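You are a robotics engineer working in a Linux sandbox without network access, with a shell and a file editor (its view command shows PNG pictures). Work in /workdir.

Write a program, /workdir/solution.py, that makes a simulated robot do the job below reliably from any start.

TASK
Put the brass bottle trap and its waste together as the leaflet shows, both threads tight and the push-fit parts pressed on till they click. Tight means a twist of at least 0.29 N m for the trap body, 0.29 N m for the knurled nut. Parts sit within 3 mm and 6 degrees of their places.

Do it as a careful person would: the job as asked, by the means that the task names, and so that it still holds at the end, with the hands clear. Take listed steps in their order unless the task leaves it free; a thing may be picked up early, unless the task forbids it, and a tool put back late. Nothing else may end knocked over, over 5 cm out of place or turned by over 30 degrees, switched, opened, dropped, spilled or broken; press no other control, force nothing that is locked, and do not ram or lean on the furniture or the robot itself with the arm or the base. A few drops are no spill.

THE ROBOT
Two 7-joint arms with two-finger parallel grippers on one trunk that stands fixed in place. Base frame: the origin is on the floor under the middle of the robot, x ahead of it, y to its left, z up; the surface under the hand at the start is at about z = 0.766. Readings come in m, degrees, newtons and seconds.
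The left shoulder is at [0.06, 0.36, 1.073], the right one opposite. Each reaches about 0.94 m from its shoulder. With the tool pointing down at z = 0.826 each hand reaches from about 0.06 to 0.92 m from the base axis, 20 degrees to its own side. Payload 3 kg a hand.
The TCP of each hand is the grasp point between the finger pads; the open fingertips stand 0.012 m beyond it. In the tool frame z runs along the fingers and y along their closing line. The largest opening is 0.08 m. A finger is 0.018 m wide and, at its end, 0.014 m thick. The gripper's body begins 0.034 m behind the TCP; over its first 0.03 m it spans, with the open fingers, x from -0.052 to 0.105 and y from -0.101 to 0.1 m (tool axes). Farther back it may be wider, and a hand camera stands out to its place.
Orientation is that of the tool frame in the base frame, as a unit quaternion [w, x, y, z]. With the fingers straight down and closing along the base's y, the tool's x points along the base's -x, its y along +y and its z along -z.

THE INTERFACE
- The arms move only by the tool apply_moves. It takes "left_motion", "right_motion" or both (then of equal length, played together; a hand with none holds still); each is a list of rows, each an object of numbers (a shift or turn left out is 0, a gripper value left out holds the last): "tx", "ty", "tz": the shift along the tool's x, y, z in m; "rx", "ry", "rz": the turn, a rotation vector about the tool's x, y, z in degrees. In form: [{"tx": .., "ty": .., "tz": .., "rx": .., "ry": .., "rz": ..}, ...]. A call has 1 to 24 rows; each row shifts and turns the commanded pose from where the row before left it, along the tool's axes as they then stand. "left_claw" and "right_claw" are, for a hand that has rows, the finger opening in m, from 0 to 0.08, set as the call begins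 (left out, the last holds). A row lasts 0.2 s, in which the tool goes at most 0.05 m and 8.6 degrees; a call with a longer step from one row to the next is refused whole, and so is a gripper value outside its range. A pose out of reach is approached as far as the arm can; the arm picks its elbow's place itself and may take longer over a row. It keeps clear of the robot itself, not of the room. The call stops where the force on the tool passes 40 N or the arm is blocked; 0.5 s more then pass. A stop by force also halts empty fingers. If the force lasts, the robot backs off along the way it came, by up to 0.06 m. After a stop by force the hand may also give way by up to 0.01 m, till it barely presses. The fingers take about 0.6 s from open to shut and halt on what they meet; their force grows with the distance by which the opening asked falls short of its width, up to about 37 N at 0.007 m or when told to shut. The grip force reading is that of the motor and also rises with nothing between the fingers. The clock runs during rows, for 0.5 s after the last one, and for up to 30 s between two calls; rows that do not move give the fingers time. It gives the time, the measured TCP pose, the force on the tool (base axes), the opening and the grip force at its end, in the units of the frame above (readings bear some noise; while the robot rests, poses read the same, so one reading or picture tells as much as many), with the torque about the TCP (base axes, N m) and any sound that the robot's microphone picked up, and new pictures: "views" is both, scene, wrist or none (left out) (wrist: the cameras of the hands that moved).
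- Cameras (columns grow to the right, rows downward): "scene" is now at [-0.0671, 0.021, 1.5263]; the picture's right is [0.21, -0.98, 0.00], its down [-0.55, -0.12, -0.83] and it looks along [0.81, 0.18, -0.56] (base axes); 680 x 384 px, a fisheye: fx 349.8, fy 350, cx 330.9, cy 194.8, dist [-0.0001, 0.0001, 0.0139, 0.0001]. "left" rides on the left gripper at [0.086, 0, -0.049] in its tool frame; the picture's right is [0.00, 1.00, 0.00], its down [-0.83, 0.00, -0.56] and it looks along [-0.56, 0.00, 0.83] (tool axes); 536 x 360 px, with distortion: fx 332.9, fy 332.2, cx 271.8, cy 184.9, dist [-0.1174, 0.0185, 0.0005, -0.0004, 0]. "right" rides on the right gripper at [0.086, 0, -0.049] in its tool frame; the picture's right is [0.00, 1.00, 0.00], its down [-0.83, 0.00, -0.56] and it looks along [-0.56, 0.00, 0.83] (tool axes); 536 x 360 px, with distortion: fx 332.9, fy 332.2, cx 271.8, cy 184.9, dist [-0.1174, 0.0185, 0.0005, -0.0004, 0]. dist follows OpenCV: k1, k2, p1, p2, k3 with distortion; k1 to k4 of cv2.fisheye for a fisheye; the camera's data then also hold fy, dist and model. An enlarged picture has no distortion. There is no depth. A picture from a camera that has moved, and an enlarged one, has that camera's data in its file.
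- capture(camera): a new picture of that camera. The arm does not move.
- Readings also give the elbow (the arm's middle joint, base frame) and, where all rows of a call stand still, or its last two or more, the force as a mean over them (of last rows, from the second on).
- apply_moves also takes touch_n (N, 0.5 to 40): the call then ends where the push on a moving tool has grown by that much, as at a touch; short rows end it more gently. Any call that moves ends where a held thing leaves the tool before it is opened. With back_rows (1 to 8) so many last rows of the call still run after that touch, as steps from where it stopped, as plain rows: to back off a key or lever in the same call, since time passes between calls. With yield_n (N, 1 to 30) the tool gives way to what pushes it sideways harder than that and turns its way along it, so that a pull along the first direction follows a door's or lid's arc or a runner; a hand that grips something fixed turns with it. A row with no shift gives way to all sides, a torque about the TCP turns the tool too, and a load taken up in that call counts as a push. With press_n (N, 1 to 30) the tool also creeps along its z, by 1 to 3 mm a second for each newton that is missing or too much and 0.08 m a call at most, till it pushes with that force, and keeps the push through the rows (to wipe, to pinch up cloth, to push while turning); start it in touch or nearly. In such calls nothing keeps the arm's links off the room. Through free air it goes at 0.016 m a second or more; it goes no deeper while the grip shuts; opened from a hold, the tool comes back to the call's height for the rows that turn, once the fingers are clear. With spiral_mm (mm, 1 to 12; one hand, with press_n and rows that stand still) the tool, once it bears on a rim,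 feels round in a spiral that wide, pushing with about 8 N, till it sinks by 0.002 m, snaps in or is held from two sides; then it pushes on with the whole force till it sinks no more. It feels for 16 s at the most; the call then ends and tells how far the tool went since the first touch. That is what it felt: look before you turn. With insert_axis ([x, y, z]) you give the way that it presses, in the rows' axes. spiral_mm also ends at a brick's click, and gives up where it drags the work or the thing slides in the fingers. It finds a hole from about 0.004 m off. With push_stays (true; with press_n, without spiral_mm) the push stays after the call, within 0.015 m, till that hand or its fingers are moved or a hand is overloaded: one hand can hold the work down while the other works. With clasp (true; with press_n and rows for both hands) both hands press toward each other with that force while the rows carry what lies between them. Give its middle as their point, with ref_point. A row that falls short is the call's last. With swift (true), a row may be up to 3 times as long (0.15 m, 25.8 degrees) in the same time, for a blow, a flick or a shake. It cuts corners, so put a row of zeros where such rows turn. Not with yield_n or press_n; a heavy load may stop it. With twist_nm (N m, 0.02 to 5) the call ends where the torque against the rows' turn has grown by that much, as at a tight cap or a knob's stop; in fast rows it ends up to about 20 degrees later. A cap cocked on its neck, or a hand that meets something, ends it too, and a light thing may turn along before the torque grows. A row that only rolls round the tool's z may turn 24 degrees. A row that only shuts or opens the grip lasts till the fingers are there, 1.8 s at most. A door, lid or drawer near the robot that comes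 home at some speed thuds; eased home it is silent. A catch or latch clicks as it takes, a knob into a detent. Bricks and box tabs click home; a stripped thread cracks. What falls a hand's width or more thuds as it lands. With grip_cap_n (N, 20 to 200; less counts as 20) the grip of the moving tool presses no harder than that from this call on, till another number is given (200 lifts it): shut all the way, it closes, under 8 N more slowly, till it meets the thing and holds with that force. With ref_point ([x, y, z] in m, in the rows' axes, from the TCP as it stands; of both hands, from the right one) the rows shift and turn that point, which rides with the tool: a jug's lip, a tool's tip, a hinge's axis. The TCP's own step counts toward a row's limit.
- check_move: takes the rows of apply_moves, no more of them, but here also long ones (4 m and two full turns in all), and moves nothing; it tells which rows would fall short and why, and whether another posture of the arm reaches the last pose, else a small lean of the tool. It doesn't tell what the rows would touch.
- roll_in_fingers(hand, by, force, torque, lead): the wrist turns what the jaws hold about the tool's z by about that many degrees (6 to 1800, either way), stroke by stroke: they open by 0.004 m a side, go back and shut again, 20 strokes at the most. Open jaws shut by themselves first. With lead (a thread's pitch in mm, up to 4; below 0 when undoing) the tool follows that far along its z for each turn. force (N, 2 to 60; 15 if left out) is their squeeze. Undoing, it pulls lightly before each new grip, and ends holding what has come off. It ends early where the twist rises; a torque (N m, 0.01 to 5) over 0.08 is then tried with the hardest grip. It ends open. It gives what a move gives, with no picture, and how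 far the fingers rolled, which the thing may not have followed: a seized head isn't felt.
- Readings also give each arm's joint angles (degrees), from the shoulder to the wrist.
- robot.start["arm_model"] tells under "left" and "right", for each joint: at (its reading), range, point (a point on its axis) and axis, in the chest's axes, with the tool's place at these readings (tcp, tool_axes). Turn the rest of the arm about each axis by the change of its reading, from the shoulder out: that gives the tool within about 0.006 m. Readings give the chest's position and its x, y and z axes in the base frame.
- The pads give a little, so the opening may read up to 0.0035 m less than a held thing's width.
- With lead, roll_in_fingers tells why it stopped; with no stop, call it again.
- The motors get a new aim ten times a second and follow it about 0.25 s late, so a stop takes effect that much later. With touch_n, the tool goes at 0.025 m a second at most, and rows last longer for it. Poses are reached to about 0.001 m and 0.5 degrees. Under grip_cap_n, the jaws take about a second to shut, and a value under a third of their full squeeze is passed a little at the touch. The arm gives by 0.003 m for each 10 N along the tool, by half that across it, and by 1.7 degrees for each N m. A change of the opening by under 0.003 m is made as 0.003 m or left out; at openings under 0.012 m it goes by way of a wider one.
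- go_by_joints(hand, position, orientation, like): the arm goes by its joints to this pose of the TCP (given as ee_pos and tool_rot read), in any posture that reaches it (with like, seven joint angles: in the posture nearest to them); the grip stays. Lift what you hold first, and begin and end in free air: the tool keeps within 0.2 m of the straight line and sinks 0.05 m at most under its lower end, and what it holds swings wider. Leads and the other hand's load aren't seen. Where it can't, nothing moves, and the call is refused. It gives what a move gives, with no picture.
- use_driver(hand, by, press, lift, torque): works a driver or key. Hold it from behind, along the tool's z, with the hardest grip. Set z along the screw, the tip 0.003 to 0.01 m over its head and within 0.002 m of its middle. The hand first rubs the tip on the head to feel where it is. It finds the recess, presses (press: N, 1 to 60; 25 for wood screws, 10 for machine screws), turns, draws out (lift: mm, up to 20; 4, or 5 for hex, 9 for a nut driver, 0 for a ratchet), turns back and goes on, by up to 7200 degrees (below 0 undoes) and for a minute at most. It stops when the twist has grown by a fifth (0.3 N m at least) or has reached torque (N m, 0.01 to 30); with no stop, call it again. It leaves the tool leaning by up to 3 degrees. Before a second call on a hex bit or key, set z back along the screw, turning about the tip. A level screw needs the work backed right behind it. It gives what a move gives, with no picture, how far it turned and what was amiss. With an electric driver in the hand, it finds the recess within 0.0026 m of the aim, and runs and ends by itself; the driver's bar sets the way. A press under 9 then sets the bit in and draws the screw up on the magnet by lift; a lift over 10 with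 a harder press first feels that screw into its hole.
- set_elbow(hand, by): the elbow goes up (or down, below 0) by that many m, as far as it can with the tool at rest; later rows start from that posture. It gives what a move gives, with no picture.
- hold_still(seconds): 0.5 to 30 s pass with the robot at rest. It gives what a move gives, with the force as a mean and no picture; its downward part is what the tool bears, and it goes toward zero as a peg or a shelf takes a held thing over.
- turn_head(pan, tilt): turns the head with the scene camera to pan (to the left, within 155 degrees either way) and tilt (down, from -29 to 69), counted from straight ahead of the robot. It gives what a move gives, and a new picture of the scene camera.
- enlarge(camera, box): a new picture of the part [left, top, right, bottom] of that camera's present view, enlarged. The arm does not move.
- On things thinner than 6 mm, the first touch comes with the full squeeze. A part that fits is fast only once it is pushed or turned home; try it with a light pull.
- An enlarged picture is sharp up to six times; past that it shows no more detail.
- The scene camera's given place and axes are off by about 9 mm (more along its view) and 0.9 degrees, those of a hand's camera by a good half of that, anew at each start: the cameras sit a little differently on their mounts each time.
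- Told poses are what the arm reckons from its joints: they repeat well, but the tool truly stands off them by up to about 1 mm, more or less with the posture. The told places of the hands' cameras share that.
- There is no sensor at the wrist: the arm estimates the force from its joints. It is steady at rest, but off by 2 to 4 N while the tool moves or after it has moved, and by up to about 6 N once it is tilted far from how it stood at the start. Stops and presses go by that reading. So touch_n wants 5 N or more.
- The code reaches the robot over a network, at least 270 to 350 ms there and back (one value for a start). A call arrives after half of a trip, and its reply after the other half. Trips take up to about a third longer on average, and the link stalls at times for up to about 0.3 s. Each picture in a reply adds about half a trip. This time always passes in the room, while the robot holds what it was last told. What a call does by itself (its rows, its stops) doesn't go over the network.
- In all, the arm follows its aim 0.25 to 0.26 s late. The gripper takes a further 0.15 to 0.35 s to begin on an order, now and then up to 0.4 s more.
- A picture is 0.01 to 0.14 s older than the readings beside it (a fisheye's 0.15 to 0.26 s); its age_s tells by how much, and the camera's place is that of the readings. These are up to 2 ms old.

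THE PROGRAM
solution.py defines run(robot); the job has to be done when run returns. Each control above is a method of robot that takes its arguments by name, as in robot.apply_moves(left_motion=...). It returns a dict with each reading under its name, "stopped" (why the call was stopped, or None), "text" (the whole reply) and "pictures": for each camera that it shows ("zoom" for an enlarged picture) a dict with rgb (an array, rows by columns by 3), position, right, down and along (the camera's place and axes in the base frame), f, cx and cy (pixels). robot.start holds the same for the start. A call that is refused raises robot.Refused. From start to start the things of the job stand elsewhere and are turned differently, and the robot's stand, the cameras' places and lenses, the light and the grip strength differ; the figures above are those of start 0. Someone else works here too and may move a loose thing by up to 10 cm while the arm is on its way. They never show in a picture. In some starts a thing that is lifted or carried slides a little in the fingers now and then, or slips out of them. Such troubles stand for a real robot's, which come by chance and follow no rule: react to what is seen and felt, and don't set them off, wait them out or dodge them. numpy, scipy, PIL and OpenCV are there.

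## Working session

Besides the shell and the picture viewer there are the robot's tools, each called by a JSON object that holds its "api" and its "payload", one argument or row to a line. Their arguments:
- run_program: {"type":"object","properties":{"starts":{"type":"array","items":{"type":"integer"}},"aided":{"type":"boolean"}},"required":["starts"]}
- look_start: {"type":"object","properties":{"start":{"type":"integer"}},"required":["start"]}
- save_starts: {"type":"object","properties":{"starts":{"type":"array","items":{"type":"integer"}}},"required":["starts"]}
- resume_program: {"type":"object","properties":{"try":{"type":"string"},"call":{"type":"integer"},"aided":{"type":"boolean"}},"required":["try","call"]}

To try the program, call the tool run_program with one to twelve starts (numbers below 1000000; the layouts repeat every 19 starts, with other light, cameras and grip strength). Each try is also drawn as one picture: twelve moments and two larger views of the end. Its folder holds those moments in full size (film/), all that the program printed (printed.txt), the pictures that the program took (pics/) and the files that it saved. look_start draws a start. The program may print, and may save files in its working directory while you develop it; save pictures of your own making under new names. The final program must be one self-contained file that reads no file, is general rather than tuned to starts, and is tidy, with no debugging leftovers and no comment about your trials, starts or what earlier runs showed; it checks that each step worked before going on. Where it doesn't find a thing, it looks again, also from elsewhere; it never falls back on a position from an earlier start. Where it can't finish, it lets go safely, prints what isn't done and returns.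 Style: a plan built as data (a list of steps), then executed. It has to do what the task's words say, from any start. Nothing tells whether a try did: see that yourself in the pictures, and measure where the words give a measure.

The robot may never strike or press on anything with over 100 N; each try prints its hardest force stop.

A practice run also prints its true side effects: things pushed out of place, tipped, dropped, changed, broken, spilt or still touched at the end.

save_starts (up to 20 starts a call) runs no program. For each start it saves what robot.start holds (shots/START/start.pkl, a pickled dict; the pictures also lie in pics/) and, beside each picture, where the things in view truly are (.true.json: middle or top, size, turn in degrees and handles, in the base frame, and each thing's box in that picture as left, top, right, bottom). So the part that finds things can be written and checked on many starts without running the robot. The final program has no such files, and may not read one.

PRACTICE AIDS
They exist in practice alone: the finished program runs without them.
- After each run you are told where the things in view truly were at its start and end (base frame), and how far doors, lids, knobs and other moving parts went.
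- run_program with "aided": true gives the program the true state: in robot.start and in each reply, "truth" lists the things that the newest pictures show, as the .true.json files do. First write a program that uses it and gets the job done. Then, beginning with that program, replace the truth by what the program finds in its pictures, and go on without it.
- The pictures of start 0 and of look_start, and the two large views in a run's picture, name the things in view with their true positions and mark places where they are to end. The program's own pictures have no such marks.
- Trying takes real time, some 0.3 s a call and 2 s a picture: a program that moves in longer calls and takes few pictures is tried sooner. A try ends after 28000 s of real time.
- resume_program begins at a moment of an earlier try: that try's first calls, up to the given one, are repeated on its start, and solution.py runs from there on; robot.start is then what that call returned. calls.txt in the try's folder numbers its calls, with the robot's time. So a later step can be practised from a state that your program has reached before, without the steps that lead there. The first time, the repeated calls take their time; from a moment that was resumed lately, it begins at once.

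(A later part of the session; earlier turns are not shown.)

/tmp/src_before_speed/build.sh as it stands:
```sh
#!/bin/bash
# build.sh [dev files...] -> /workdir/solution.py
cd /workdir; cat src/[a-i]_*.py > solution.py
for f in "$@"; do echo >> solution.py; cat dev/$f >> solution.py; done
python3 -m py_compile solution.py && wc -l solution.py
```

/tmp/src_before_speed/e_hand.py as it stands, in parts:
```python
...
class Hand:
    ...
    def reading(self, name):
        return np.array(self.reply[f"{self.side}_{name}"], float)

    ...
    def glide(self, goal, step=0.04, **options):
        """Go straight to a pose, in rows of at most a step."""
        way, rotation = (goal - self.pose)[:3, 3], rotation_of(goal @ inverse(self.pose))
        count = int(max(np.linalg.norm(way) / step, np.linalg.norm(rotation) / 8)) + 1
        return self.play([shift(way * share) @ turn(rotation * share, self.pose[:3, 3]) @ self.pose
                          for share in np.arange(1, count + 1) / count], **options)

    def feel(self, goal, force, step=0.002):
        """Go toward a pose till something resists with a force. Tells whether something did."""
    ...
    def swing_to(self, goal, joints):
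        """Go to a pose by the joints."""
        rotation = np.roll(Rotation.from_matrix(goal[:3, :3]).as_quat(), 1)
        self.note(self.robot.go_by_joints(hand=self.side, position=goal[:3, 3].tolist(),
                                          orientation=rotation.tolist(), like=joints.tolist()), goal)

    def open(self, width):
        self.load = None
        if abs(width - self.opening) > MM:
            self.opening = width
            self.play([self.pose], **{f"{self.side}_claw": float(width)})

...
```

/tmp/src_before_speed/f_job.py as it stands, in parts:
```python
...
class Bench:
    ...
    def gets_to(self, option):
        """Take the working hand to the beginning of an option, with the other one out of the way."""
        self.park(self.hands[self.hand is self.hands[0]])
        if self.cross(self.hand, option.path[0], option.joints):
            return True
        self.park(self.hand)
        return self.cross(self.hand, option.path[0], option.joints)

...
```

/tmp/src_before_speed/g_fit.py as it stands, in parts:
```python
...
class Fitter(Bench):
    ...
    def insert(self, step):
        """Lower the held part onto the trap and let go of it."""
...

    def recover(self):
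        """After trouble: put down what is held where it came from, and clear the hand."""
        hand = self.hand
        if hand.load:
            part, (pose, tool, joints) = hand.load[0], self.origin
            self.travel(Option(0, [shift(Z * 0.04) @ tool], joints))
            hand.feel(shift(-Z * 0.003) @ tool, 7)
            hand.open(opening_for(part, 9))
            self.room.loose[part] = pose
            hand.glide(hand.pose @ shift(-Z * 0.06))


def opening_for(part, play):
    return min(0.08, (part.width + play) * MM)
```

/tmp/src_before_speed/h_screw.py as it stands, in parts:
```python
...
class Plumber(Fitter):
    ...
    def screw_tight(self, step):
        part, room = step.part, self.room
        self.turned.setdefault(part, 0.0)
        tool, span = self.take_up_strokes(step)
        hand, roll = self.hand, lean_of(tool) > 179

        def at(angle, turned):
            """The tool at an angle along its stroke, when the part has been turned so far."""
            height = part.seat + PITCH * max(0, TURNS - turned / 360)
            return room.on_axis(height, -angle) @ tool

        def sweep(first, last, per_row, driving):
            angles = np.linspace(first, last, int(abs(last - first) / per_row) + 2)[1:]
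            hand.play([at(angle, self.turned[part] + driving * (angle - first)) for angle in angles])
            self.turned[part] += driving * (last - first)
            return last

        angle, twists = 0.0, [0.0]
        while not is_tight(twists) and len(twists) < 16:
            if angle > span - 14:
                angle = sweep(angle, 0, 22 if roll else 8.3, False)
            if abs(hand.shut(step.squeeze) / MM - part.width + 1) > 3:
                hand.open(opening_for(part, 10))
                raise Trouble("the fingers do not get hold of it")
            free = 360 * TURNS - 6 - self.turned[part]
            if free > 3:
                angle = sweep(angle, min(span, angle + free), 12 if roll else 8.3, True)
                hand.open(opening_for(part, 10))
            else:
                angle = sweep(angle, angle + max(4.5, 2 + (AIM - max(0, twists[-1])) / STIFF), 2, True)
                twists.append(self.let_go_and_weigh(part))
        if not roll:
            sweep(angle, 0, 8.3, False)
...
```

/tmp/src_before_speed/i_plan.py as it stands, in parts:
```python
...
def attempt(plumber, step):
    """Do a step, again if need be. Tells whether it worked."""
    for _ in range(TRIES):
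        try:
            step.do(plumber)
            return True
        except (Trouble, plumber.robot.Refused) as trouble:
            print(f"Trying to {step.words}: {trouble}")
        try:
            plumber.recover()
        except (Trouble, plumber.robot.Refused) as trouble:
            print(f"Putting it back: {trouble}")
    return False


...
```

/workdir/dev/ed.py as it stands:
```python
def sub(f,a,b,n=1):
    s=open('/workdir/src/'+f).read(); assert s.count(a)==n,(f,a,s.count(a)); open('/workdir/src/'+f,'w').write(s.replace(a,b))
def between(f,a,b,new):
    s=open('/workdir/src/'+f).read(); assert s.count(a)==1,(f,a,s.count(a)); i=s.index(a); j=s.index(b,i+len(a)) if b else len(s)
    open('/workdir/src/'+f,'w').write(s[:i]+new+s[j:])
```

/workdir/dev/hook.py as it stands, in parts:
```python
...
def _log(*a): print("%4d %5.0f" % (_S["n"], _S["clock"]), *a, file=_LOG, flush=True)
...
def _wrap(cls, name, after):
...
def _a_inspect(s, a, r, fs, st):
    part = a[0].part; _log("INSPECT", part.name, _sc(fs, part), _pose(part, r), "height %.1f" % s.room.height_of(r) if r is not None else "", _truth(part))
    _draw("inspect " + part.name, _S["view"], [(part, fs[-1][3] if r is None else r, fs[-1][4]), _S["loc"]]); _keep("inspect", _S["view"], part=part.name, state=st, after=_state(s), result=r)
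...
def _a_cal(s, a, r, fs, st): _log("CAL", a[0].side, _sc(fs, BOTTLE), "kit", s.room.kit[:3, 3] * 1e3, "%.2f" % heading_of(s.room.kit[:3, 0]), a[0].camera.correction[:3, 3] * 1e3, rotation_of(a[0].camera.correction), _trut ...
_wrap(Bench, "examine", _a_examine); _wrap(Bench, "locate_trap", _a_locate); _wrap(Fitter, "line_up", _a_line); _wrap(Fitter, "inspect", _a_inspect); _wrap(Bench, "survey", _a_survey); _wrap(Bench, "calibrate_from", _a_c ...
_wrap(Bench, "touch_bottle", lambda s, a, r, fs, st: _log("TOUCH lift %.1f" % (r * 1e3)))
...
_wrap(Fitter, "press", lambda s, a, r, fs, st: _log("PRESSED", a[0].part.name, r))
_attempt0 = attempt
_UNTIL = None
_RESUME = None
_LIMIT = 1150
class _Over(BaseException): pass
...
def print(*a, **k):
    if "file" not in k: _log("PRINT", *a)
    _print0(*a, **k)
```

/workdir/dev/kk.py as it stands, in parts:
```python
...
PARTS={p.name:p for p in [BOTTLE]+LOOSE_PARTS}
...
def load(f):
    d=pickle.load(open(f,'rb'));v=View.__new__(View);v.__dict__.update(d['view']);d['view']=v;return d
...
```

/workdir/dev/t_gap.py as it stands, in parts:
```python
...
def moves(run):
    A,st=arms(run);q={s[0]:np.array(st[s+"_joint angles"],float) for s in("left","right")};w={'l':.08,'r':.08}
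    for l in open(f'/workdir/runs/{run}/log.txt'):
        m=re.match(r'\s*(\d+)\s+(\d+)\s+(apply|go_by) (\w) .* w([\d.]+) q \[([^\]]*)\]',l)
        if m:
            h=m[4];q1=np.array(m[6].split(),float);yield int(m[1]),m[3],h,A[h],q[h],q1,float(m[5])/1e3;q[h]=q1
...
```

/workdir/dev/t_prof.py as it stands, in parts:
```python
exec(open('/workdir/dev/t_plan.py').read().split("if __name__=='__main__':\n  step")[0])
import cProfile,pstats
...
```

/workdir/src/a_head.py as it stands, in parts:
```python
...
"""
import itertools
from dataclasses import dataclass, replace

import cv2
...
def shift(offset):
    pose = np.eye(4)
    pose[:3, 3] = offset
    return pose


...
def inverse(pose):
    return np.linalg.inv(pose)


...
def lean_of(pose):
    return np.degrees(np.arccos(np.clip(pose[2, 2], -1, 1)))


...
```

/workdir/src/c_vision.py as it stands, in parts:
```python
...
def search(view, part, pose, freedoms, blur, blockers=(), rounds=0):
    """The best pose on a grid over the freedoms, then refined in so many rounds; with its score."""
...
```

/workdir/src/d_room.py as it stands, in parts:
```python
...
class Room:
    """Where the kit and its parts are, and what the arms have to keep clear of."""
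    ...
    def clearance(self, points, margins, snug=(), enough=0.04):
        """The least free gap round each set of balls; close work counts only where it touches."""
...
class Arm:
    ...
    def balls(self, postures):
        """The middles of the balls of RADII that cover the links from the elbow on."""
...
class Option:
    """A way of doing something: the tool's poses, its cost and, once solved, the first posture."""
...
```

```bash
cd /workdir/dev; cat > /tmp/e3.py <<'EOF'
import sys; sys.path.insert(0,'/workdir/dev')
from ed import *
sub('i_plan.py','except (Trouble, plumber.robot.Refused) as trouble:','except Exception as trouble:',2)
between('g_fit.py','    def recover(self):','def opening_for','''    def recover(self):
        """After trouble: put down what is held where it came from, and let go."""
        hand = self.hand
        if hand.load:
            part, (pose, tool, joints) = hand.load[0], self.origin
            self.gets_to(Option(0, [shift(Z * 0.04) @ tool], joints))
            hand.feel(shift(Z * ((tool - hand.pose)[2, 3] - 0.003)) @ hand.pose, 7)
            self.room.loose[part] = hand.pose @ inverse(tool) @ pose
        if not hand.opening:
            hand.open(min(0.08, hand.reading("gripper_width") + 0.01))
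            hand.glide(hand.pose @ shift(-Z * 0.05), 0.02, touch_n=12)


''')
s=open('/workdir/dev/hook.py').read()
s=s.replace('''    part = a[0].part; _log("INSPECT"''','''    part = a[1].part; _log("INSPECT"''').replace('_wrap(Fitter, "inspect", _a_inspect)','_wrap(Fitter, "find_on_trap", _a_inspect)').replace('_LIMIT = 1150','_LIMIT = 1700')
s=s.replace('_attempt0 = attempt\n','''def _trace(cls):
    f = cls.do
    def g(s, p):
        try: f(s, p)
        except Trouble: raise
        except Exception: _log(_tb.format_exc()); raise
    cls.do = g
for _c in (Prepare, PutOn, Screw): _trace(_c)
cv2.setNumThreads(1)
_attempt0 = attempt
''')
open('/workdir/dev/hook.py','w').write(s)
EOF
python3 /tmp/e3.py; ../src/build.sh hook.py; mkdir -p /tmp/m1 /tmp/m2; (cd /tmp/m1; rm -f *; time python3 /workdir/dev/mock.py 2 > out.txt 2>&1 ) & (cd /tmp/m2; rm -f *; time python3 /workdir/dev/mock.py 9 > out.txt 2>&1); wait; for m in m1 m2; do tail -20 /tmp/$m/out.txt; grep -E "=====|PRINT|END|Error" /tmp/$m/log.txt; done
```

```text
1787 solution.py
  !! row hand 20.0 arm -22.3 play 48 [-0.044 -0.016  0.244]
  !! row hand 20.0 arm -13.3 play 54 [-0.044 -0.016  0.284]
  mock: gripped waste body right dy -0.09 tool lean 15 q [ 19.  30.  16. 126.  -5.  11. -22.]
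  mock: released waste body off 0.20 lean 0.1 z 187.0
put the waste body on the inlet tube till it clicks True sim 508 calls 268 cpu 280 kit [ 0.206  0.376 -0.4  ]
  mock: gripped white seal right dy -0.06 tool lean 0 q [ 16.  30.  11. 124. -12.  28. -39.]
  mock: released white seal off 0.12 lean 0.4 z 235.5
put the white seal on the waste body               True sim 538 calls 288 cpu 299 kit [-0.015  0.174 -0.4  ]
  mock: gripped flange right dy -0.04 tool lean 0 q [ 19.  24.   2. 135.  -2.  21. -18.]
  mock: released flange off 0.08 lean 0.2 z 225.0
put the flange on the waste body till it clicks    True sim 569 calls 308 cpu 319 kit [-0.008  0.191 -0.4  ]
  mock: gripped hair catcher right dy -0.05 tool lean 0 q [41. 42. -8. 98.  9. 40. 53.]
  mock: released hair catcher off 0.08 lean 0.7 z 225.0
put the hair catcher on the flange                 True sim 603 calls 329 cpu 341 kit [-0.001  0.271 -0.4  ]
  mock: gripped dome right dy -0.03 tool lean 0 q [ 28.  34.  -8. 116.   9.  30.  14.]
  mock: released dome off 0.18 lean 0.3 z 251.0
put the dome on the hair catcher till it clicks    True sim 634 calls 349 cpu 359 kit [-0.013  0.248 -0.4  ]
take the hands clear                               True sim 637 calls 350 cpu 360 kit [-0.013  0.248 -0.4  ]
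The trap is put together.
turned [np.float64(1100.7), np.float64(1100.5526877773932)] body heading -103.61188800885012
   0     0 ===== 0 find the bottle cpu 1 real 0
   4     5 PRINT find the bottle                                    True sim 7 calls 4 cpu 9 kit [ 6.346  3.063 -9.8  ]
   4     5 ===== 1 measure the bottle's place cpu 10 real 9
  26    49 PRINT measure the bottle's place                         True sim 49 calls 26 cpu 35 kit [-0.042  0.051 -0.4  ]
  26    49 ===== 2 find the parts cpu 35 real 35
  32    53 PRINT find the parts                                     True sim 57 calls 32 cpu 88 kit [-0.042  0.051 -0.4  ]
  32    53 ===== 3 put the black seal on the bottle cpu 87 real 88
  40    68 PRINT   mock: gripped black seal left dy -0.06 tool lean 0 q [ 15.  19.  -0. 142.   0.  18. -20.]
  48    81 PRINT   mock: released black seal off 0.36 lean 0.5 z 81.5
  51    84 PRINT put the black seal on the bottle                   True sim 85 calls 51 cpu 103 kit [-0.113 -0.003 -0.4  ]
  51    84 ===== 4 put the trap body on the bottle cpu 102 real 103
  58    95 PRINT   mock: gripped trap body left dy -0.20 tool lean 0 q [ 24.  33. -18. 110.  15.  39. -28.]
  66   108 PRINT   mock: released trap body off 0.12 lean 0.2 z 77.0
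  69   111 PRINT put the trap body on the bottle                    True sim 112 calls 69 cpu 129 kit [ 0.214 -0.203 -0.4  ]
  69   111 ===== 5 screw the trap body tight cpu 127 real 129
 111   202 PRINT screw the trap body tight                          True sim 202 calls 111 cpu 148 kit [ 0.313 -0.029 -0.4  ]
 111   202 ===== 6 put the inlet tube on the trap body cpu 144 real 148
 119   217 PRINT   mock: gripped inlet tube right dy -0.01 tool lean 22 q [ 13.  40.  42. 124. -84.  40. -60.]
 128   235 PRINT   mock: released inlet tube off 0.95 lean 0.1 z 93.0
 133   242 PRINT put the inlet tube on the trap body                True sim 243 calls 133 cpu 171 kit [ 0.164  0.054 -0.4  ]
 133   242 ===== 7 put the blue washer on the inlet tube cpu 166 real 171
 141   257 PRINT   mock: gripped blue washer left dy -0.16 tool lean 0 q [ 29.  30. -18. 125.  20.  27.  50.]
 148   272 PRINT   mock: released blue washer off 0.20 lean 0.9 z 163.0
 151   276 PRINT put the blue washer on the inlet tube              True sim 276 calls 151 cpu 197 kit [ 0.193 -0.059 -0.4  ]
 151   276 ===== 8 put the knurled nut on the inlet tube cpu 191 real 197
 159   290 PRINT   mock: gripped knurled nut right dy -0.07 tool lean 0 q [ 31.  39.  -3. 107.   3.  34.  11.]
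 167   306 PRINT   mock: released knurled nut off 0.15 lean 0.1 z 161.0
 170   309 PRINT put the knurled nut on the inlet tube              True sim 310 calls 170 cpu 222 kit [-0.003  0.095 -0.4  ]
 170   309 ===== 9 screw the knurled nut tight cpu 216 real 222
 229   442 PRINT   !! row hand 20.0 arm -6.3 play 65 [-0.003  0.001  0.141]
 229   442 PRINT   !! row hand 20.0 arm -6.9 play 63 [-0.003  0.001  0.141]
 230   444 PRINT   !! row hand 20.0 arm -6.9 play 63 [-0.003  0.001  0.141]
 231   446 PRINT   !! row hand 20.0 arm -6.9 play 63 [-0.003  0.001  0.141]
 232   447 PRINT   !! row hand 20.0 arm -6.8 play 63 [-0.003  0.001  0.141]
 232   447 PRINT   !! row hand 20.0 arm -6.7 play 62 [-0.003  0.001  0.141]
 232   447 PRINT   !! row hand 20.0 arm -6.5 play 62 [-0.003  0.001  0.141]
 232   447 PRINT   !! row hand 20.0 arm -6.2 play 61 [-0.003  0.001  0.141]
 232   447 PRINT   !! row hand 20.0 arm -5.9 play 60 [-0.003  0.002  0.141]
 232   447 PRINT   !! row hand 20.0 arm -5.4 play 59 [-0.003  0.002  0.141]
 233   450 PRINT   !! row hand 20.0 arm -5.4 play 59 [-0.003  0.002  0.141]
 234   451 PRINT   !! row hand 20.0 arm -5.4 play 59 [-0.003  0.002  0.141]
 234   451 PRINT   !! row hand 20.0 arm -5.4 play 59 [-0.003  0.002  0.141]
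 234   451 PRINT   !! row hand 20.0 arm -5.4 play 59 [-0.003  0.002  0.141]
 235   453 PRINT   !! row hand 20.0 arm -5.4 play 59 [-0.003  0.002  0.141]
 236   454 PRINT   !! row hand 20.0 arm -5.1 play 59 [-0.003  0.002  0.141]
 243   466 PRINT   !! row hand 20.0 arm -5.7 play 59 [-0.003  0.002  0.141]
 243   466 PRINT   !! row hand 20.0 arm -7.1 play 62 [-0.003  0.001  0.141]
 243   466 PRINT   !! row hand 20.0 arm -7.3 play 64 [-0.003  0.001  0.141]
 243   466 PRINT   !! row hand 20.0 arm -6.1 play 66 [-0.003  0.     0.141]
 244   469 PRINT   !! row hand 20.0 arm -13.1 play 36 [-0.031 -0.011  0.156]
 244   469 PRINT   !! row hand 20.0 arm -21.5 play 37 [-0.044 -0.016  0.164]
 246   470 PRINT screw the knurled nut tight                        True sim 471 calls 246 cpu 253 kit [ 0.499  0.441 -0.4  ]
 246   470 ===== 10 put the waste body on the inlet tube till it clicks cpu 246 real 253
 246   470 PRINT   !! row hand 20.0 arm -25.7 play 42 [-0.044 -0.016  0.204]
 246   470 PRINT   !! row hand 20.0 arm -22.3 play 48 [-0.044 -0.016  0.244]
 246   470 PRINT   !! row hand 20.0 arm -13.3 play 54 [-0.044 -0.016  0.284]
 256   489 PRINT   mock: gripped waste body right dy -0.09 tool lean 15 q [ 19.  30.  16. 126.  -5.  11. -22.]
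 265   504 PRINT   mock: released waste body off 0.20 lean 0.1 z 187.0
 268   508 PRINT put the waste body on the inlet tube till it clicks True sim 508 calls 268 cpu 280 kit [ 0.206  0.376 -0.4  ]
 268   508 ===== 11 put the white seal on the waste body cpu 272 real 280
 277   521 PRINT   mock: gripped white seal right dy -0.06 tool lean 0 q [ 16.  30.  11. 124. -12.  28. -39.]
 285   534 PRINT   mock: released white seal off 0.12 lean 0.4 z 235.5
 288   538 PRINT put the white seal on the waste body               True sim 538 calls 288 cpu 299 kit [-0.015  0.174 -0.4  ]
 288   538 ===== 12 put the flange on the waste body till it clicks cpu 291 real 299
 296   550 PRINT   mock: gripped flange right dy -0.04 tool lean 0 q [ 19.  24.   2. 135.  -2.  21. -18.]
 305   565 PRINT   mock: released flange off 0.08 lean 0.2 z 225.0
 308   568 PRINT put the flange on the waste body till it clicks    True sim 569 calls 308 cpu 319 kit [-0.008  0.191 -0.4  ]
 308   568 ===== 13 put the hair catcher on the flange cpu 310 real 319
 317   584 PRINT   mock: gripped hair catcher right dy -0.05 tool lean 0 q [41. 42. -8. 98.  9. 40. 53.]
 326   600 PRINT   mock: released hair catcher off 0.08 lean 0.7 z 225.0
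 329   603 PRINT put the hair catcher on the flange                 True sim 603 calls 329 cpu 341 kit [-0.001  0.271 -0.4  ]
 329   603 ===== 14 put the dome on the hair catcher till it clicks cpu 331 real 341
 337   616 PRINT   mock: gripped dome right dy -0.03 tool lean 0 q [ 28.  34.  -8. 116.   9.  30.  14.]
 346   631 PRINT   mock: released dome off 0.18 lean 0.3 z 251.0
 349   634 PRINT put the dome on the hair catcher till it clicks    True sim 634 calls 349 cpu 359 kit [-0.013  0.248 -0.4  ]
 349   634 ===== 15 take the hands clear cpu 349 real 359
 350   637 PRINT take the hands clear                               True sim 637 calls 350 cpu 360 kit [-0.013  0.248 -0.4  ]
 350   637 PRINT The trap is put together.
 350   637 END cpu 349 real 360
 350   637 PRINT turned [np.float64(1100.7), np.float64(1100.5526877773932)] body heading -103.61188800885012
  !! row hand 20.0 arm -109.5 play 19 [-0.144 -0.012  0.339]
  !! row hand 20.0 arm -68.8 play 27 [-0.144 -0.012  0.379]
  mock: gripped waste body right dy -0.14 tool lean 15 q [ 16.  36.  12. 113.   5.  19. -39.]
  mock: released waste body off 0.28 lean 0.2 z 187.0
put the waste body on the inlet tube till it clicks True sim 505 calls 271 cpu 279 kit [ 0.105  0.108 -0.4  ]
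  mock: gripped white seal right dy -0.06 tool lean 0 q [ 17.  37.   2. 110.  -2.  34. -29.]
  mock: released white seal off 0.15 lean 0.6 z 235.5
put the white seal on the waste body               True sim 535 calls 291 cpu 298 kit [-0.262 -0.029 -0.4  ]
  mock: gripped flange right dy -0.16 tool lean 0 q [ 14.  33.  -1. 118.   1.  29. -18.]
  mock: released flange off 0.12 lean 0.1 z 225.0
put the flange on the waste body till it clicks    True sim 565 calls 311 cpu 317 kit [ 0.02   0.208 -0.4  ]
  mock: gripped hair catcher right dy -0.08 tool lean 0 q [22. 52.  5. 79. -5. 49. 53.]
  mock: released hair catcher off 0.09 lean 0.6 z 225.0
put the hair catcher on the flange                 True sim 596 calls 330 cpu 340 kit [ 0.076  0.265 -0.4  ]
  mock: gripped dome right dy -0.11 tool lean 15 q [ 19.  42.  -5. 107.  12.  16. -10.]
  mock: released dome off 0.18 lean 0.2 z 251.0
put the dome on the hair catcher till it clicks    True sim 627 calls 350 cpu 358 kit [-0.05 -0.14 -0.4 ]
take the hands clear                               True sim 630 calls 351 cpu 359 kit [-0.05 -0.14 -0.4 ]
The trap is put together.
turned [np.float64(1100.7), np.float64(1100.5526877773932)] body heading -103.65690760609347
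   0     0 ===== 0 find the bottle cpu 2 real 0
   4     5 PRINT find the bottle                                    True sim 8 calls 4 cpu 10 kit [18.798 -1.205 -9.8  ]
   4     5 ===== 1 measure the bottle's place cpu 12 real 10
  26    50 PRINT measure the bottle's place                         True sim 50 calls 26 cpu 35 kit [-0.03   0.028 -0.4  ]
  26    50 ===== 2 find the parts cpu 35 real 35
  32    53 PRINT find the parts                                     True sim 57 calls 32 cpu 82 kit [-0.03   0.028 -0.4  ]
  32    53 ===== 3 put the black seal on the bottle cpu 82 real 82
  40    68 PRINT   mock: gripped black seal left dy 0.15 tool lean 0 q [ 16.  31.   1. 120.  -1.  29. -18.]
  48    81 PRINT   mock: released black seal off 0.15 lean 0.4 z 81.5
  51    85 PRINT put the black seal on the bottle                   True sim 85 calls 51 cpu 96 kit [-0.045 -0.049 -0.4  ]
  51    85 ===== 4 put the trap body on the bottle cpu 96 real 96
  58    96 PRINT   mock: gripped trap body left dy -0.13 tool lean 0 q [ 29.  52. -26.  79.  25.  55. -38.]
  67   110 PRINT   mock: released trap body off 0.04 lean 0.4 z 77.0
  70   113 PRINT put the trap body on the bottle                    True sim 114 calls 70 cpu 120 kit [ 0.247 -0.097 -0.4  ]
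  70   113 ===== 5 screw the trap body tight cpu 120 real 120
 112   204 PRINT screw the trap body tight                          True sim 204 calls 112 cpu 138 kit [ 0.207  0.047 -0.4  ]
 112   204 ===== 6 put the inlet tube on the trap body cpu 137 real 138
 121   218 PRINT   mock: gripped inlet tube left dy 0.03 tool lean 15 q [ 24.  69. -33.  46.  48.  69. -81.]
 130   236 PRINT   mock: released inlet tube off 0.14 lean 0.1 z 93.0
 133   239 PRINT put the inlet tube on the trap body                True sim 239 calls 133 cpu 159 kit [ 0.317 -0.089 -0.4  ]
 133   239 ===== 7 put the blue washer on the inlet tube cpu 158 real 159
 141   252 PRINT   mock: gripped blue washer left dy -0.08 tool lean 0 q [ 26.  43. -15. 100.  17.  39.  57.]
 148   267 PRINT   mock: released blue washer off 0.15 lean 0.7 z 163.0
 151   271 PRINT put the blue washer on the inlet tube              True sim 271 calls 151 cpu 181 kit [ 0.087 -0.047 -0.4  ]
 151   271 ===== 8 put the knurled nut on the inlet tube cpu 179 real 181
 159   285 PRINT   mock: gripped knurled nut right dy -0.14 tool lean 0 q [20. 49. -0. 88.  0. 43.  5.]
 167   301 PRINT   mock: released knurled nut off 0.04 lean 0.3 z 161.0
 170   304 PRINT put the knurled nut on the inlet tube              True sim 305 calls 170 cpu 206 kit [-0.051  0.123 -0.4  ]
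 170   304 ===== 9 screw the knurled nut tight cpu 204 real 206
 189   345 PRINT   !! row hand 20.0 arm -6.6 play 45 [-0.003 -0.001  0.145]
 189   345 PRINT   !! row hand 20.0 arm -19.4 play 52 [-0.003 -0.     0.145]
 189   345 PRINT   !! row hand 20.0 arm -23.4 play 58 [-0.003  0.     0.145]
 189   345 PRINT   !! row hand 20.0 arm -23.0 play 57 [-0.003  0.001  0.145]
 189   345 PRINT   !! row hand 20.0 arm -19.8 play 55 [-0.003  0.001  0.145]
 189   345 PRINT   !! row hand 20.0 arm -14.3 play 52 [-0.003  0.002  0.145]
 189   345 PRINT   !! row hand 20.0 arm -6.6 play 49 [-0.003  0.002  0.145]
 191   350 PRINT   !! row hand 20.0 arm -8.4 play 49 [-0.003  0.002  0.145]
 191   350 PRINT   !! row hand 20.0 arm -16.5 play 52 [-0.003  0.002  0.145]
 191   350 PRINT   !! row hand 20.0 arm -22.6 play 55 [-0.003  0.001  0.145]
 191   350 PRINT   !! row hand 20.0 arm -26.5 play 56 [-0.003  0.001  0.145]
 191   350 PRINT   !! row hand 20.0 arm -28.6 play 57 [-0.003  0.     0.145]
 191   350 PRINT   !! row hand 20.0 arm -28.4 play 50 [-0.003 -0.     0.145]
 191   350 PRINT   !! row hand 20.0 arm -22.4 play 44 [-0.003 -0.001  0.145]
 193   354 PRINT   !! row hand 20.0 arm -28.9 play 42 [-0.003 -0.001  0.145]
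 193   354 PRINT   !! row hand 20.0 arm -44.6 play 45 [-0.003 -0.     0.145]
 193   354 PRINT   !! row hand 20.0 arm -48.3 play 53 [-0.003  0.     0.145]
 193   354 PRINT   !! row hand 20.0 arm -46.2 play 53 [-0.003  0.001  0.145]
 193   354 PRINT   !! row hand 20.0 arm -42.2 play 52 [-0.003  0.001  0.145]
 193   354 PRINT   !! row hand 20.0 arm -36.1 play 50 [-0.003  0.002  0.145]
 193   354 PRINT   !! row hand 20.0 arm -27.7 play 47 [-0.003  0.002  0.145]
 193   354 PRINT   !! row hand 20.0 arm -15.9 play 42 [-0.002  0.003  0.144]
 195   359 PRINT   !! row hand 20.0 arm -17.3 play 42 [-0.002  0.003  0.144]
 195   359 PRINT   !! row hand 20.0 arm -29.7 play 46 [-0.003  0.002  0.144]
 195   359 PRINT   !! row hand 20.0 arm -38.5 play 49 [-0.003  0.002  0.144]
 195   359 PRINT   !! row hand 20.0 arm -45.1 play 52 [-0.003  0.001  0.144]
 195   359 PRINT   !! row hand 20.0 arm -49.8 play 53 [-0.003  0.001  0.144]
 195   359 PRINT   !! row hand 20.0 arm -53.4 play 51 [-0.003  0.     0.144]
< truncated lines 179-263 >
...w hand 20.0 arm -76.9 play 46 [-0.003  0.001  0.143]
 211   396 PRINT   !! row hand 20.0 arm -82.9 play 46 [-0.003  0.001  0.143]
 211   396 PRINT   !! row hand 20.0 arm -89.1 play 42 [-0.003  0.     0.143]
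 211   396 PRINT   !! row hand 20.0 arm -100.2 play 27 [-0.003 -0.     0.143]
 211   396 PRINT   !! row hand 20.0 arm -114.4 play 5 [-0.003 -0.001  0.143]
 211   396 PRINT   !! out of reach [0.68  0.074 0.918]
 211   396 PRINT   !! row hand 20.0 arm -106.1 play 0 [-0.003 -0.001  0.143]
 212   399 PRINT   !! out of reach [0.68  0.074 0.918]
 212   399 PRINT   !! row hand 20.0 arm -105.4 play 0 [-0.003 -0.001  0.143]
 213   400 PRINT   !! row hand 20.0 arm -113.3 play 8 [-0.003 -0.001  0.143]
 213   400 PRINT   !! row hand 20.0 arm -103.7 play 26 [-0.003 -0.     0.143]
 213   400 PRINT   !! row hand 20.0 arm -88.1 play 42 [-0.003  0.     0.142]
 213   400 PRINT   !! row hand 20.0 arm -80.9 play 46 [-0.003  0.001  0.142]
 213   400 PRINT   !! row hand 20.0 arm -74.7 play 46 [-0.003  0.001  0.142]
 213   400 PRINT   !! row hand 20.0 arm -67.1 play 45 [-0.003  0.002  0.142]
 213   400 PRINT   !! row hand 20.0 arm -57.1 play 42 [-0.003  0.002  0.142]
 213   400 PRINT   !! row hand 20.0 arm -43.0 play 38 [-0.002  0.003  0.142]
 213   400 PRINT   !! row hand 20.0 arm -22.3 play 32 [-0.002  0.003  0.142]
 215   405 PRINT   !! row hand 20.0 arm -22.8 play 32 [-0.002  0.003  0.142]
 215   405 PRINT   !! row hand 20.0 arm -44.3 play 38 [-0.002  0.003  0.142]
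 215   405 PRINT   !! row hand 20.0 arm -59.0 play 41 [-0.003  0.002  0.142]
 215   405 PRINT   !! row hand 20.0 arm -69.2 play 44 [-0.003  0.002  0.142]
 215   405 PRINT   !! row hand 20.0 arm -77.0 play 46 [-0.003  0.001  0.142]
 215   405 PRINT   !! row hand 20.0 arm -82.9 play 46 [-0.003  0.001  0.142]
 215   405 PRINT   !! row hand 20.0 arm -89.1 play 42 [-0.003  0.     0.142]
 215   405 PRINT   !! row hand 20.0 arm -100.4 play 27 [-0.003 -0.     0.142]
 215   405 PRINT   !! row hand 20.0 arm -114.5 play 5 [-0.003 -0.001  0.142]
 215   405 PRINT   !! out of reach [0.68  0.074 0.917]
 215   405 PRINT   !! row hand 20.0 arm -106.1 play 0 [-0.003 -0.001  0.142]
 216   408 PRINT   !! out of reach [0.68  0.074 0.917]
 216   408 PRINT   !! row hand 20.0 arm -105.3 play 0 [-0.003 -0.001  0.142]
 217   409 PRINT   !! row hand 20.0 arm -113.4 play 8 [-0.003 -0.001  0.142]
 217   409 PRINT   !! row hand 20.0 arm -103.7 play 26 [-0.003 -0.     0.142]
 217   409 PRINT   !! row hand 20.0 arm -88.1 play 42 [-0.003  0.     0.142]
 217   409 PRINT   !! row hand 20.0 arm -80.8 play 46 [-0.003  0.001  0.142]
 217   409 PRINT   !! row hand 20.0 arm -74.7 play 46 [-0.003  0.001  0.142]
 217   409 PRINT   !! row hand 20.0 arm -67.0 play 44 [-0.003  0.002  0.142]
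 217   409 PRINT   !! row hand 20.0 arm -57.1 play 42 [-0.003  0.002  0.142]
 217   409 PRINT   !! row hand 20.0 arm -42.9 play 38 [-0.002  0.003  0.142]
 217   409 PRINT   !! row hand 20.0 arm -22.3 play 32 [-0.002  0.003  0.142]
 219   414 PRINT   !! row hand 20.0 arm -22.8 play 32 [-0.002  0.003  0.142]
 219   414 PRINT   !! row hand 20.0 arm -44.2 play 38 [-0.002  0.003  0.142]
 219   414 PRINT   !! row hand 20.0 arm -58.9 play 41 [-0.003  0.002  0.142]
 219   414 PRINT   !! row hand 20.0 arm -69.2 play 44 [-0.003  0.002  0.142]
 219   414 PRINT   !! row hand 20.0 arm -76.9 play 45 [-0.003  0.001  0.142]
 219   414 PRINT   !! row hand 20.0 arm -82.9 play 46 [-0.003  0.001  0.142]
 219   414 PRINT   !! row hand 20.0 arm -89.1 play 42 [-0.003  0.     0.142]
 219   414 PRINT   !! row hand 20.0 arm -100.4 play 27 [-0.003 -0.     0.142]
 219   414 PRINT   !! row hand 20.0 arm -114.4 play 5 [-0.003 -0.001  0.142]
 219   414 PRINT   !! out of reach [0.68  0.074 0.917]
 219   414 PRINT   !! row hand 20.0 arm -106.0 play 0 [-0.003 -0.001  0.142]
 220   417 PRINT   !! out of reach [0.68  0.074 0.917]
 220   417 PRINT   !! row hand 20.0 arm -105.3 play 0 [-0.003 -0.001  0.142]
 221   419 PRINT   !! row hand 20.0 arm -113.3 play 8 [-0.003 -0.001  0.142]
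 221   419 PRINT   !! row hand 20.0 arm -103.7 play 26 [-0.003 -0.     0.142]
 221   419 PRINT   !! row hand 20.0 arm -88.1 play 42 [-0.003  0.     0.142]
 221   419 PRINT   !! row hand 20.0 arm -80.7 play 46 [-0.003  0.001  0.142]
 221   419 PRINT   !! row hand 20.0 arm -74.6 play 46 [-0.003  0.001  0.142]
 221   419 PRINT   !! row hand 20.0 arm -67.0 play 44 [-0.003  0.002  0.141]
 221   419 PRINT   !! row hand 20.0 arm -57.0 play 42 [-0.003  0.002  0.141]
 221   419 PRINT   !! row hand 20.0 arm -42.8 play 38 [-0.002  0.003  0.141]
 221   419 PRINT   !! row hand 20.0 arm -22.2 play 32 [-0.002  0.003  0.141]
 223   423 PRINT   !! row hand 20.0 arm -22.6 play 32 [-0.002  0.003  0.141]
 223   423 PRINT   !! row hand 20.0 arm -44.1 play 38 [-0.002  0.003  0.141]
 223   423 PRINT   !! row hand 20.0 arm -58.8 play 41 [-0.003  0.002  0.141]
 223   423 PRINT   !! row hand 20.0 arm -69.1 play 44 [-0.003  0.002  0.141]
 223   423 PRINT   !! row hand 20.0 arm -76.9 play 45 [-0.003  0.001  0.141]
 223   423 PRINT   !! row hand 20.0 arm -82.9 play 45 [-0.003  0.001  0.141]
 223   423 PRINT   !! row hand 20.0 arm -89.1 play 42 [-0.003  0.     0.141]
 223   423 PRINT   !! row hand 20.0 arm -100.4 play 27 [-0.003 -0.     0.141]
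 223   423 PRINT   !! row hand 20.0 arm -114.4 play 5 [-0.003 -0.001  0.141]
 223   423 PRINT   !! out of reach [0.68  0.074 0.916]
 223   423 PRINT   !! row hand 20.0 arm -106.0 play 0 [-0.003 -0.001  0.141]
 224   426 PRINT   !! out of reach [0.68  0.074 0.916]
 224   426 PRINT   !! row hand 20.0 arm -105.3 play 0 [-0.003 -0.001  0.141]
 225   428 PRINT   !! row hand 20.0 arm -113.4 play 8 [-0.003 -0.001  0.141]
 225   428 PRINT   !! row hand 20.0 arm -103.7 play 26 [-0.003 -0.     0.141]
 225   428 PRINT   !! row hand 20.0 arm -88.1 play 42 [-0.003  0.     0.141]
 225   428 PRINT   !! row hand 20.0 arm -80.7 play 46 [-0.003  0.001  0.141]
 225   428 PRINT   !! row hand 20.0 arm -74.6 play 46 [-0.003  0.001  0.141]
 225   428 PRINT   !! row hand 20.0 arm -66.9 play 44 [-0.003  0.002  0.141]
 225   428 PRINT   !! row hand 20.0 arm -56.9 play 42 [-0.003  0.002  0.141]
 225   428 PRINT   !! row hand 20.0 arm -42.8 play 38 [-0.002  0.003  0.141]
 225   428 PRINT   !! row hand 20.0 arm -22.1 play 32 [-0.002  0.003  0.141]
 227   432 PRINT   !! row hand 20.0 arm -22.5 play 32 [-0.002  0.003  0.141]
 227   432 PRINT   !! row hand 20.0 arm -44.0 play 38 [-0.002  0.003  0.141]
 227   432 PRINT   !! row hand 20.0 arm -58.7 play 41 [-0.003  0.002  0.141]
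 227   432 PRINT   !! row hand 20.0 arm -69.1 play 44 [-0.003  0.002  0.141]
 227   432 PRINT   !! row hand 20.0 arm -76.8 play 45 [-0.003  0.001  0.141]
 227   432 PRINT   !! row hand 20.0 arm -82.8 play 45 [-0.003  0.001  0.141]
 227   432 PRINT   !! row hand 20.0 arm -89.1 play 42 [-0.003  0.     0.141]
 227   432 PRINT   !! row hand 20.0 arm -100.5 play 27 [-0.003 -0.     0.141]
 227   432 PRINT   !! row hand 20.0 arm -114.4 play 5 [-0.003 -0.001  0.141]
 227   432 PRINT   !! out of reach [0.68  0.074 0.916]
 227   432 PRINT   !! row hand 20.0 arm -106.1 play 0 [-0.003 -0.001  0.141]
 228   435 PRINT   !! out of reach [0.68  0.074 0.916]
 228   435 PRINT   !! row hand 20.0 arm -105.3 play 0 [-0.003 -0.001  0.141]
 229   437 PRINT   !! row hand 20.0 arm -112.9 play 6 [-0.003 -0.001  0.141]
 229   437 PRINT   !! row hand 20.0 arm -109.0 play 20 [-0.003 -0.     0.141]
 229   437 PRINT   !! row hand 20.0 arm -94.2 play 35 [-0.003  0.     0.141]
 229   437 PRINT   !! row hand 20.0 arm -85.9 play 45 [-0.003  0.001  0.141]
 229   437 PRINT   !! row hand 20.0 arm -80.5 play 46 [-0.003  0.001  0.141]
 230   439 PRINT   !! row hand 20.0 arm -80.5 play 46 [-0.003  0.001  0.141]
 231   441 PRINT   !! row hand 20.0 arm -80.5 play 46 [-0.003  0.001  0.141]
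 232   442 PRINT   !! row hand 20.0 arm -79.0 play 46 [-0.003  0.001  0.141]
 232   442 PRINT   !! row hand 20.0 arm -77.6 play 46 [-0.003  0.001  0.141]
 232   442 PRINT   !! row hand 20.0 arm -76.1 play 46 [-0.003  0.001  0.141]
 232   442 PRINT   !! row hand 20.0 arm -74.6 play 45 [-0.003  0.001  0.141]
 232   442 PRINT   !! row hand 20.0 arm -72.9 play 45 [-0.003  0.001  0.141]
 232   442 PRINT   !! row hand 20.0 arm -71.2 play 45 [-0.003  0.002  0.141]
 233   444 PRINT   !! row hand 20.0 arm -71.2 play 45 [-0.003  0.002  0.141]
 234   446 PRINT   !! row hand 20.0 arm -71.2 play 45 [-0.003  0.002  0.141]
 234   446 PRINT   !! row hand 20.0 arm -71.2 play 45 [-0.003  0.002  0.141]
 234   446 PRINT   !! row hand 20.0 arm -71.2 play 45 [-0.003  0.002  0.141]
 235   448 PRINT   !! row hand 20.0 arm -71.2 play 45 [-0.003  0.002  0.141]
 236   449 PRINT   !! row hand 20.0 arm -69.4 play 44 [-0.003  0.002  0.141]
 236   449 PRINT   !! row hand 20.0 arm -67.3 play 44 [-0.003  0.002  0.141]
 236   449 PRINT   !! row hand 20.0 arm -65.2 play 43 [-0.003  0.002  0.141]
 236   449 PRINT   !! row hand 20.0 arm -62.9 play 43 [-0.003  0.002  0.141]
 236   449 PRINT   !! row hand 20.0 arm -60.3 play 42 [-0.003  0.002  0.141]
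 236   449 PRINT   !! row hand 20.0 arm -57.7 play 41 [-0.003  0.002  0.141]
 237   451 PRINT   !! row hand 20.0 arm -57.7 play 41 [-0.003  0.002  0.141]
 238   453 PRINT   !! row hand 20.0 arm -57.7 play 41 [-0.003  0.002  0.141]
 238   453 PRINT   !! row hand 20.0 arm -57.7 play 41 [-0.003  0.002  0.141]
 238   453 PRINT   !! row hand 20.0 arm -57.7 play 41 [-0.003  0.002  0.141]
 239   455 PRINT   !! row hand 20.0 arm -57.7 play 41 [-0.003  0.002  0.141]
 240   456 PRINT   !! row hand 20.0 arm -55.4 play 41 [-0.003  0.002  0.141]
 240   456 PRINT   !! row hand 20.0 arm -52.7 play 40 [-0.002  0.002  0.141]
 240   456 PRINT   !! row hand 20.0 arm -50.1 play 39 [-0.002  0.002  0.141]
 241   458 PRINT   !! row hand 20.0 arm -50.1 play 39 [-0.002  0.002  0.141]
 242   460 PRINT   !! row hand 20.0 arm -50.1 play 39 [-0.002  0.002  0.141]
 242   460 PRINT   !! row hand 20.0 arm -50.1 play 39 [-0.002  0.002  0.141]
 242   460 PRINT   !! row hand 20.0 arm -50.1 play 39 [-0.002  0.002  0.141]
 243   461 PRINT   !! row hand 20.0 arm -62.2 play 42 [-0.003  0.002  0.141]
 243   461 PRINT   !! row hand 20.0 arm -71.1 play 45 [-0.003  0.002  0.141]
 243   461 PRINT   !! row hand 20.0 arm -77.8 play 46 [-0.003  0.001  0.141]
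 243   461 PRINT   !! row hand 20.0 arm -83.3 play 45 [-0.003  0.001  0.141]
 243   461 PRINT   !! row hand 20.0 arm -89.6 play 40 [-0.003  0.     0.141]
 243   461 PRINT   !! row hand 20.0 arm -101.8 play 25 [-0.003 -0.     0.141]
 243   461 PRINT   !! row hand 20.0 arm -114.2 play 3 [-0.003 -0.001  0.141]
 243   461 PRINT   !! out of reach [0.68  0.074 0.916]
 243   461 PRINT   !! row hand 20.0 arm -106.0 play 0 [-0.003 -0.001  0.141]
 244   464 PRINT   !! out of reach [0.666 0.069 0.923]
 244   464 PRINT   !! row hand 20.0 arm -120.2 play 0 [-0.017 -0.006  0.148]
 244   464 PRINT   !! out of reach [0.652 0.064 0.931]
 244   464 PRINT   !! row hand 20.0 arm -133.3 play 0 [-0.031 -0.011  0.156]
 244   464 PRINT   !! out of reach [0.638 0.059 0.939]
 244   464 PRINT   !! row hand 20.0 arm -145.8 play 0 [-0.045 -0.016  0.164]
 246   465 PRINT screw the knurled nut tight                        True sim 466 calls 246 cpu 242 kit [ 0.511  0.004 -0.4  ]
 246   465 ===== 10 put the waste body on the inlet tube till it clicks cpu 238 real 242
 246   465 PRINT   !! out of reach [0.622 0.053 0.948]
 246   465 PRINT   !! row hand 20.0 arm -160.6 play 0 [-0.061 -0.022  0.173]
 246   465 PRINT   !! out of reach [0.605 0.047 0.958]
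 246   465 PRINT   !! row hand 20.0 arm -174.9 play 0 [-0.078 -0.028  0.183]
 247   467 PRINT   !! out of reach [0.589 0.041 0.967]
 247   467 PRINT   !! row hand 20.0 arm -172.9 play 0 [-0.094 -0.034  0.192]
 247   467 PRINT   !! out of reach [0.572 0.035 0.977]
 247   467 PRINT   !! row hand 20.0 arm -163.0 play 0 [-0.111 -0.04   0.202]
 248   468 PRINT   !! out of reach [0.555 0.029 0.986]
 248   468 PRINT   !! row hand 20.0 arm -151.9 play 0 [-0.128 -0.046  0.211]
 248   468 PRINT   !! out of reach [0.539 0.023 0.995]
 248   468 PRINT   !! row hand 20.0 arm -166.2 play 0 [-0.144 -0.052  0.22 ]
 249   469 PRINT   !! out of reach [0.539 0.043 0.995]
 249   469 PRINT   !! row hand 20.0 arm -168.2 play 0 [-0.144 -0.032  0.22 ]
 249   469 PRINT   !! row hand 20.0 arm -169.5 play 3 [-0.144 -0.012  0.22 ]
 250   471 PRINT Trying to put the waste body on the inlet tube till it clicks: the right hand finds no way back
 250   471 PRINT   !! row hand 20.0 arm -169.6 play 7 [-0.144 -0.012  0.26 ]
 250   471 PRINT   !! row hand 20.0 arm -143.6 play 12 [-0.144 -0.012  0.3  ]
 250   471 PRINT   !! row hand 20.0 arm -109.5 play 19 [-0.144 -0.012  0.339]
 250   471 PRINT   !! row hand 20.0 arm -68.8 play 27 [-0.144 -0.012  0.379]
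 259   486 PRINT   mock: gripped waste body right dy -0.14 tool lean 15 q [ 16.  36.  12. 113.   5.  19. -39.]
 268   501 PRINT   mock: released waste body off 0.28 lean 0.2 z 187.0
 271   504 PRINT put the waste body on the inlet tube till it clicks True sim 505 calls 271 cpu 279 kit [ 0.105  0.108 -0.4  ]
 271   504 ===== 11 put the white seal on the waste body cpu 274 real 279
 280   518 PRINT   mock: gripped white seal right dy -0.06 tool lean 0 q [ 17.  37.   2. 110.  -2.  34. -29.]
 288   531 PRINT   mock: released white seal off 0.15 lean 0.6 z 235.5
 291   534 PRINT put the white seal on the waste body               True sim 535 calls 291 cpu 298 kit [-0.262 -0.029 -0.4  ]
 291   534 ===== 12 put the flange on the waste body till it clicks cpu 293 real 298
 299   547 PRINT   mock: gripped flange right dy -0.16 tool lean 0 q [ 14.  33.  -1. 118.   1.  29. -18.]
 308   561 PRINT   mock: released flange off 0.12 lean 0.1 z 225.0
 311   565 PRINT put the flange on the waste body till it clicks    True sim 565 calls 311 cpu 317 kit [ 0.02   0.208 -0.4  ]
 311   565 ===== 13 put the hair catcher on the flange cpu 312 real 317
 319   578 PRINT   mock: gripped hair catcher right dy -0.08 tool lean 0 q [22. 52.  5. 79. -5. 49. 53.]
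 327   592 PRINT   mock: released hair catcher off 0.09 lean 0.6 z 225.0
 330   596 PRINT put the hair catcher on the flange                 True sim 596 calls 330 cpu 340 kit [ 0.076  0.265 -0.4  ]
 330   596 ===== 14 put the dome on the hair catcher till it clicks cpu 333 real 340
 338   608 PRINT   mock: gripped dome right dy -0.11 tool lean 15 q [ 19.  42.  -5. 107.  12.  16. -10.]
 347   623 PRINT   mock: released dome off 0.18 lean 0.2 z 251.0
 350   626 PRINT put the dome on the hair catcher till it clicks    True sim 627 calls 350 cpu 358 kit [-0.05 -0.14 -0.4 ]
 350   626 ===== 15 take the hands clear cpu 352 real 358
 351   630 PRINT take the hands clear                               True sim 630 calls 351 cpu 359 kit [-0.05 -0.14 -0.4 ]
 351   630 PRINT The trap is put together.
 351   630 END cpu 352 real 359
 351   630 PRINT turned [np.float64(1100.7), np.float64(1100.5526877773932)] body heading -103.65690760609347
real	6m0.449s
user	5m46.520s
sys	0m6.158s

real	6m1.194s
user	5m43.399s
sys	0m5.985s
```

```bash
cd /workdir/dev; cat > t_drift.py <<'EOF'
from t_gap import *
for run in sys.argv[1:]:
    L=open(f'/workdir/runs/{run}/log.txt').read();a=re.search(r'(\d+) +\d+ ===== 9',L);b=re.search(r'(\d+) +\d+ ===== 10',L)
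    if not a: continue
    a=int(a[1]);b=int(b[1]) if b else 9999
    st=pickle.load(open(f'/workdir/runs/{run}/step09.pkl','rb'))['state'];room=Room(st['kit']);room.fitted={PARTS[k]:v for k,v in st['fitted'].items()};room.loose={PARTS[k]:v for k,v in st['loose'].items()}
    out=[]
    for n,kind,h,arm,q0,q1,w in moves(run):
        if a<n<=b and abs(q1-q0).max()>30 and kind=='apply': out.append((h,q1.astype(int).tolist(),int(room.clearance(arm.balls(q1[None]),arm.RADII)[0]*1e3)))
    print(run,len(out));[print('   ',*o) for o in out[:4]+out[-3:]]
EOF
python3 t_drift.py 018_start{0,1,2,3,9,12}
```

```text
018_start0 22
    l [19, 13, 12, 135, -120, 43, -33] 32
    l [29, 49, 11, 73, -38, 114, -27] 17
    l [18, 13, 12, 135, -120, 43, -33] 26
    l [29, 50, 11, 72, -38, 115, -27] 13
    l [31, 50, 8, 72, -36, 114, -28] 13
    l [28, 19, 10, 128, -89, 61, -39] 23
    l [31, 50, 7, 72, -36, 114, -28] 8
018_start1 22
    l [16, 15, 17, 132, -127, 40, -33] 29
    l [32, 52, 15, 70, -44, 115, -30] 28
    l [19, 15, 14, 132, -127, 39, -33] 31
    l [33, 51, 13, 70, -43, 114, -31] 30
    l [39, 51, 4, 71, -38, 111, -33] 26
    l [36, 20, 5, 126, -93, 55, -40] 7
    l [39, 51, 4, 70, -38, 111, -33] 32
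018_start2 22
    l [17, 12, 11, 136, -134, 37, -28] 32
    l [30, 45, 12, 81, -43, 108, -30] 38
    l [19, 12, 9, 136, -134, 37, -27] 32
    l [29, 45, 12, 81, -43, 108, -31] 29
    l [33, 45, 6, 81, -40, 107, -32] 25
    l [27, 16, 8, 131, -98, 54, -38] 24
    l [32, 45, 8, 81, -41, 107, -31] 30
018_start3 23
    r [33, 56, 22, 64, -54, 116, -34] 28
    r [15, 18, 21, 128, -134, 36, -33] 37
    r [35, 56, 20, 64, -52, 116, -34] 35
    r [17, 18, 19, 127, -133, 36, -34] 31
    r [41, 40, 10, 92, -59, 90, -42] 35
    r [31, 18, 5, 127, -134, 34, -29] 20
    r [31, 18, 5, 127, -134, 34, -29] 20
018_start9 28
    l [34, 27, -8, 113, -128, 27, -32] 32
    l [42, 56, -4, 64, -48, 97, -52] 32
    l [35, 27, -10, 112, -128, 27, -32] 23
    l [42, 56, -5, 64, -48, 96, -52] 29
    l [56, 59, -28, 66, -30, 90, -58] 26
    l [65, 42, -34, 100, -55, 52, -56] -35
    l [56, 59, -28, 66, -30, 90, -58] 26
018_start12 28
    l [34, 24, -11, 117, -118, 32, -36] 27
    l [38, 56, -6, 62, -43, 101, -49] 28
    l [35, 25, -11, 117, -118, 32, -36] 33
    l [39, 56, -7, 62, -43, 101, -49] 32
    l [45, 58, -17, 63, -35, 98, -52] 26
    l [51, 38, -20, 99, -59, 64, -52] 7
    l [45, 58, -18, 63, -35, 98, -52] 24
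```

```bash
cd /workdir/dev; cat > /tmp/e4.py <<'EOF'
import sys; sys.path.insert(0,'/workdir/dev')
from ed import *
sub('h_screw.py','''        hand, roll = self.hand, lean_of(tool) > 179
''','''        hand, posture, roll = self.hand, self.hand.joints, lean_of(tool) > 179
''')
sub('h_screw.py','''                angle = sweep(angle, 0, 22 if roll else 8.3, False)
''','''                angle = sweep(angle, 0, 22 if roll else 8.3, False)
                if abs(hand.joints - posture).max() > 5:  # the elbow creeps from stroke to stroke
                    with suppress(self.robot.Refused):
                        hand.swing_to(hand.pose, posture)
''')
sub('a_head.py','import itertools\n','import itertools\nfrom contextlib import suppress\n')
EOF
python3 /tmp/e4.py; ../src/build.sh hook.py
```

```text
1791 solution.py
```

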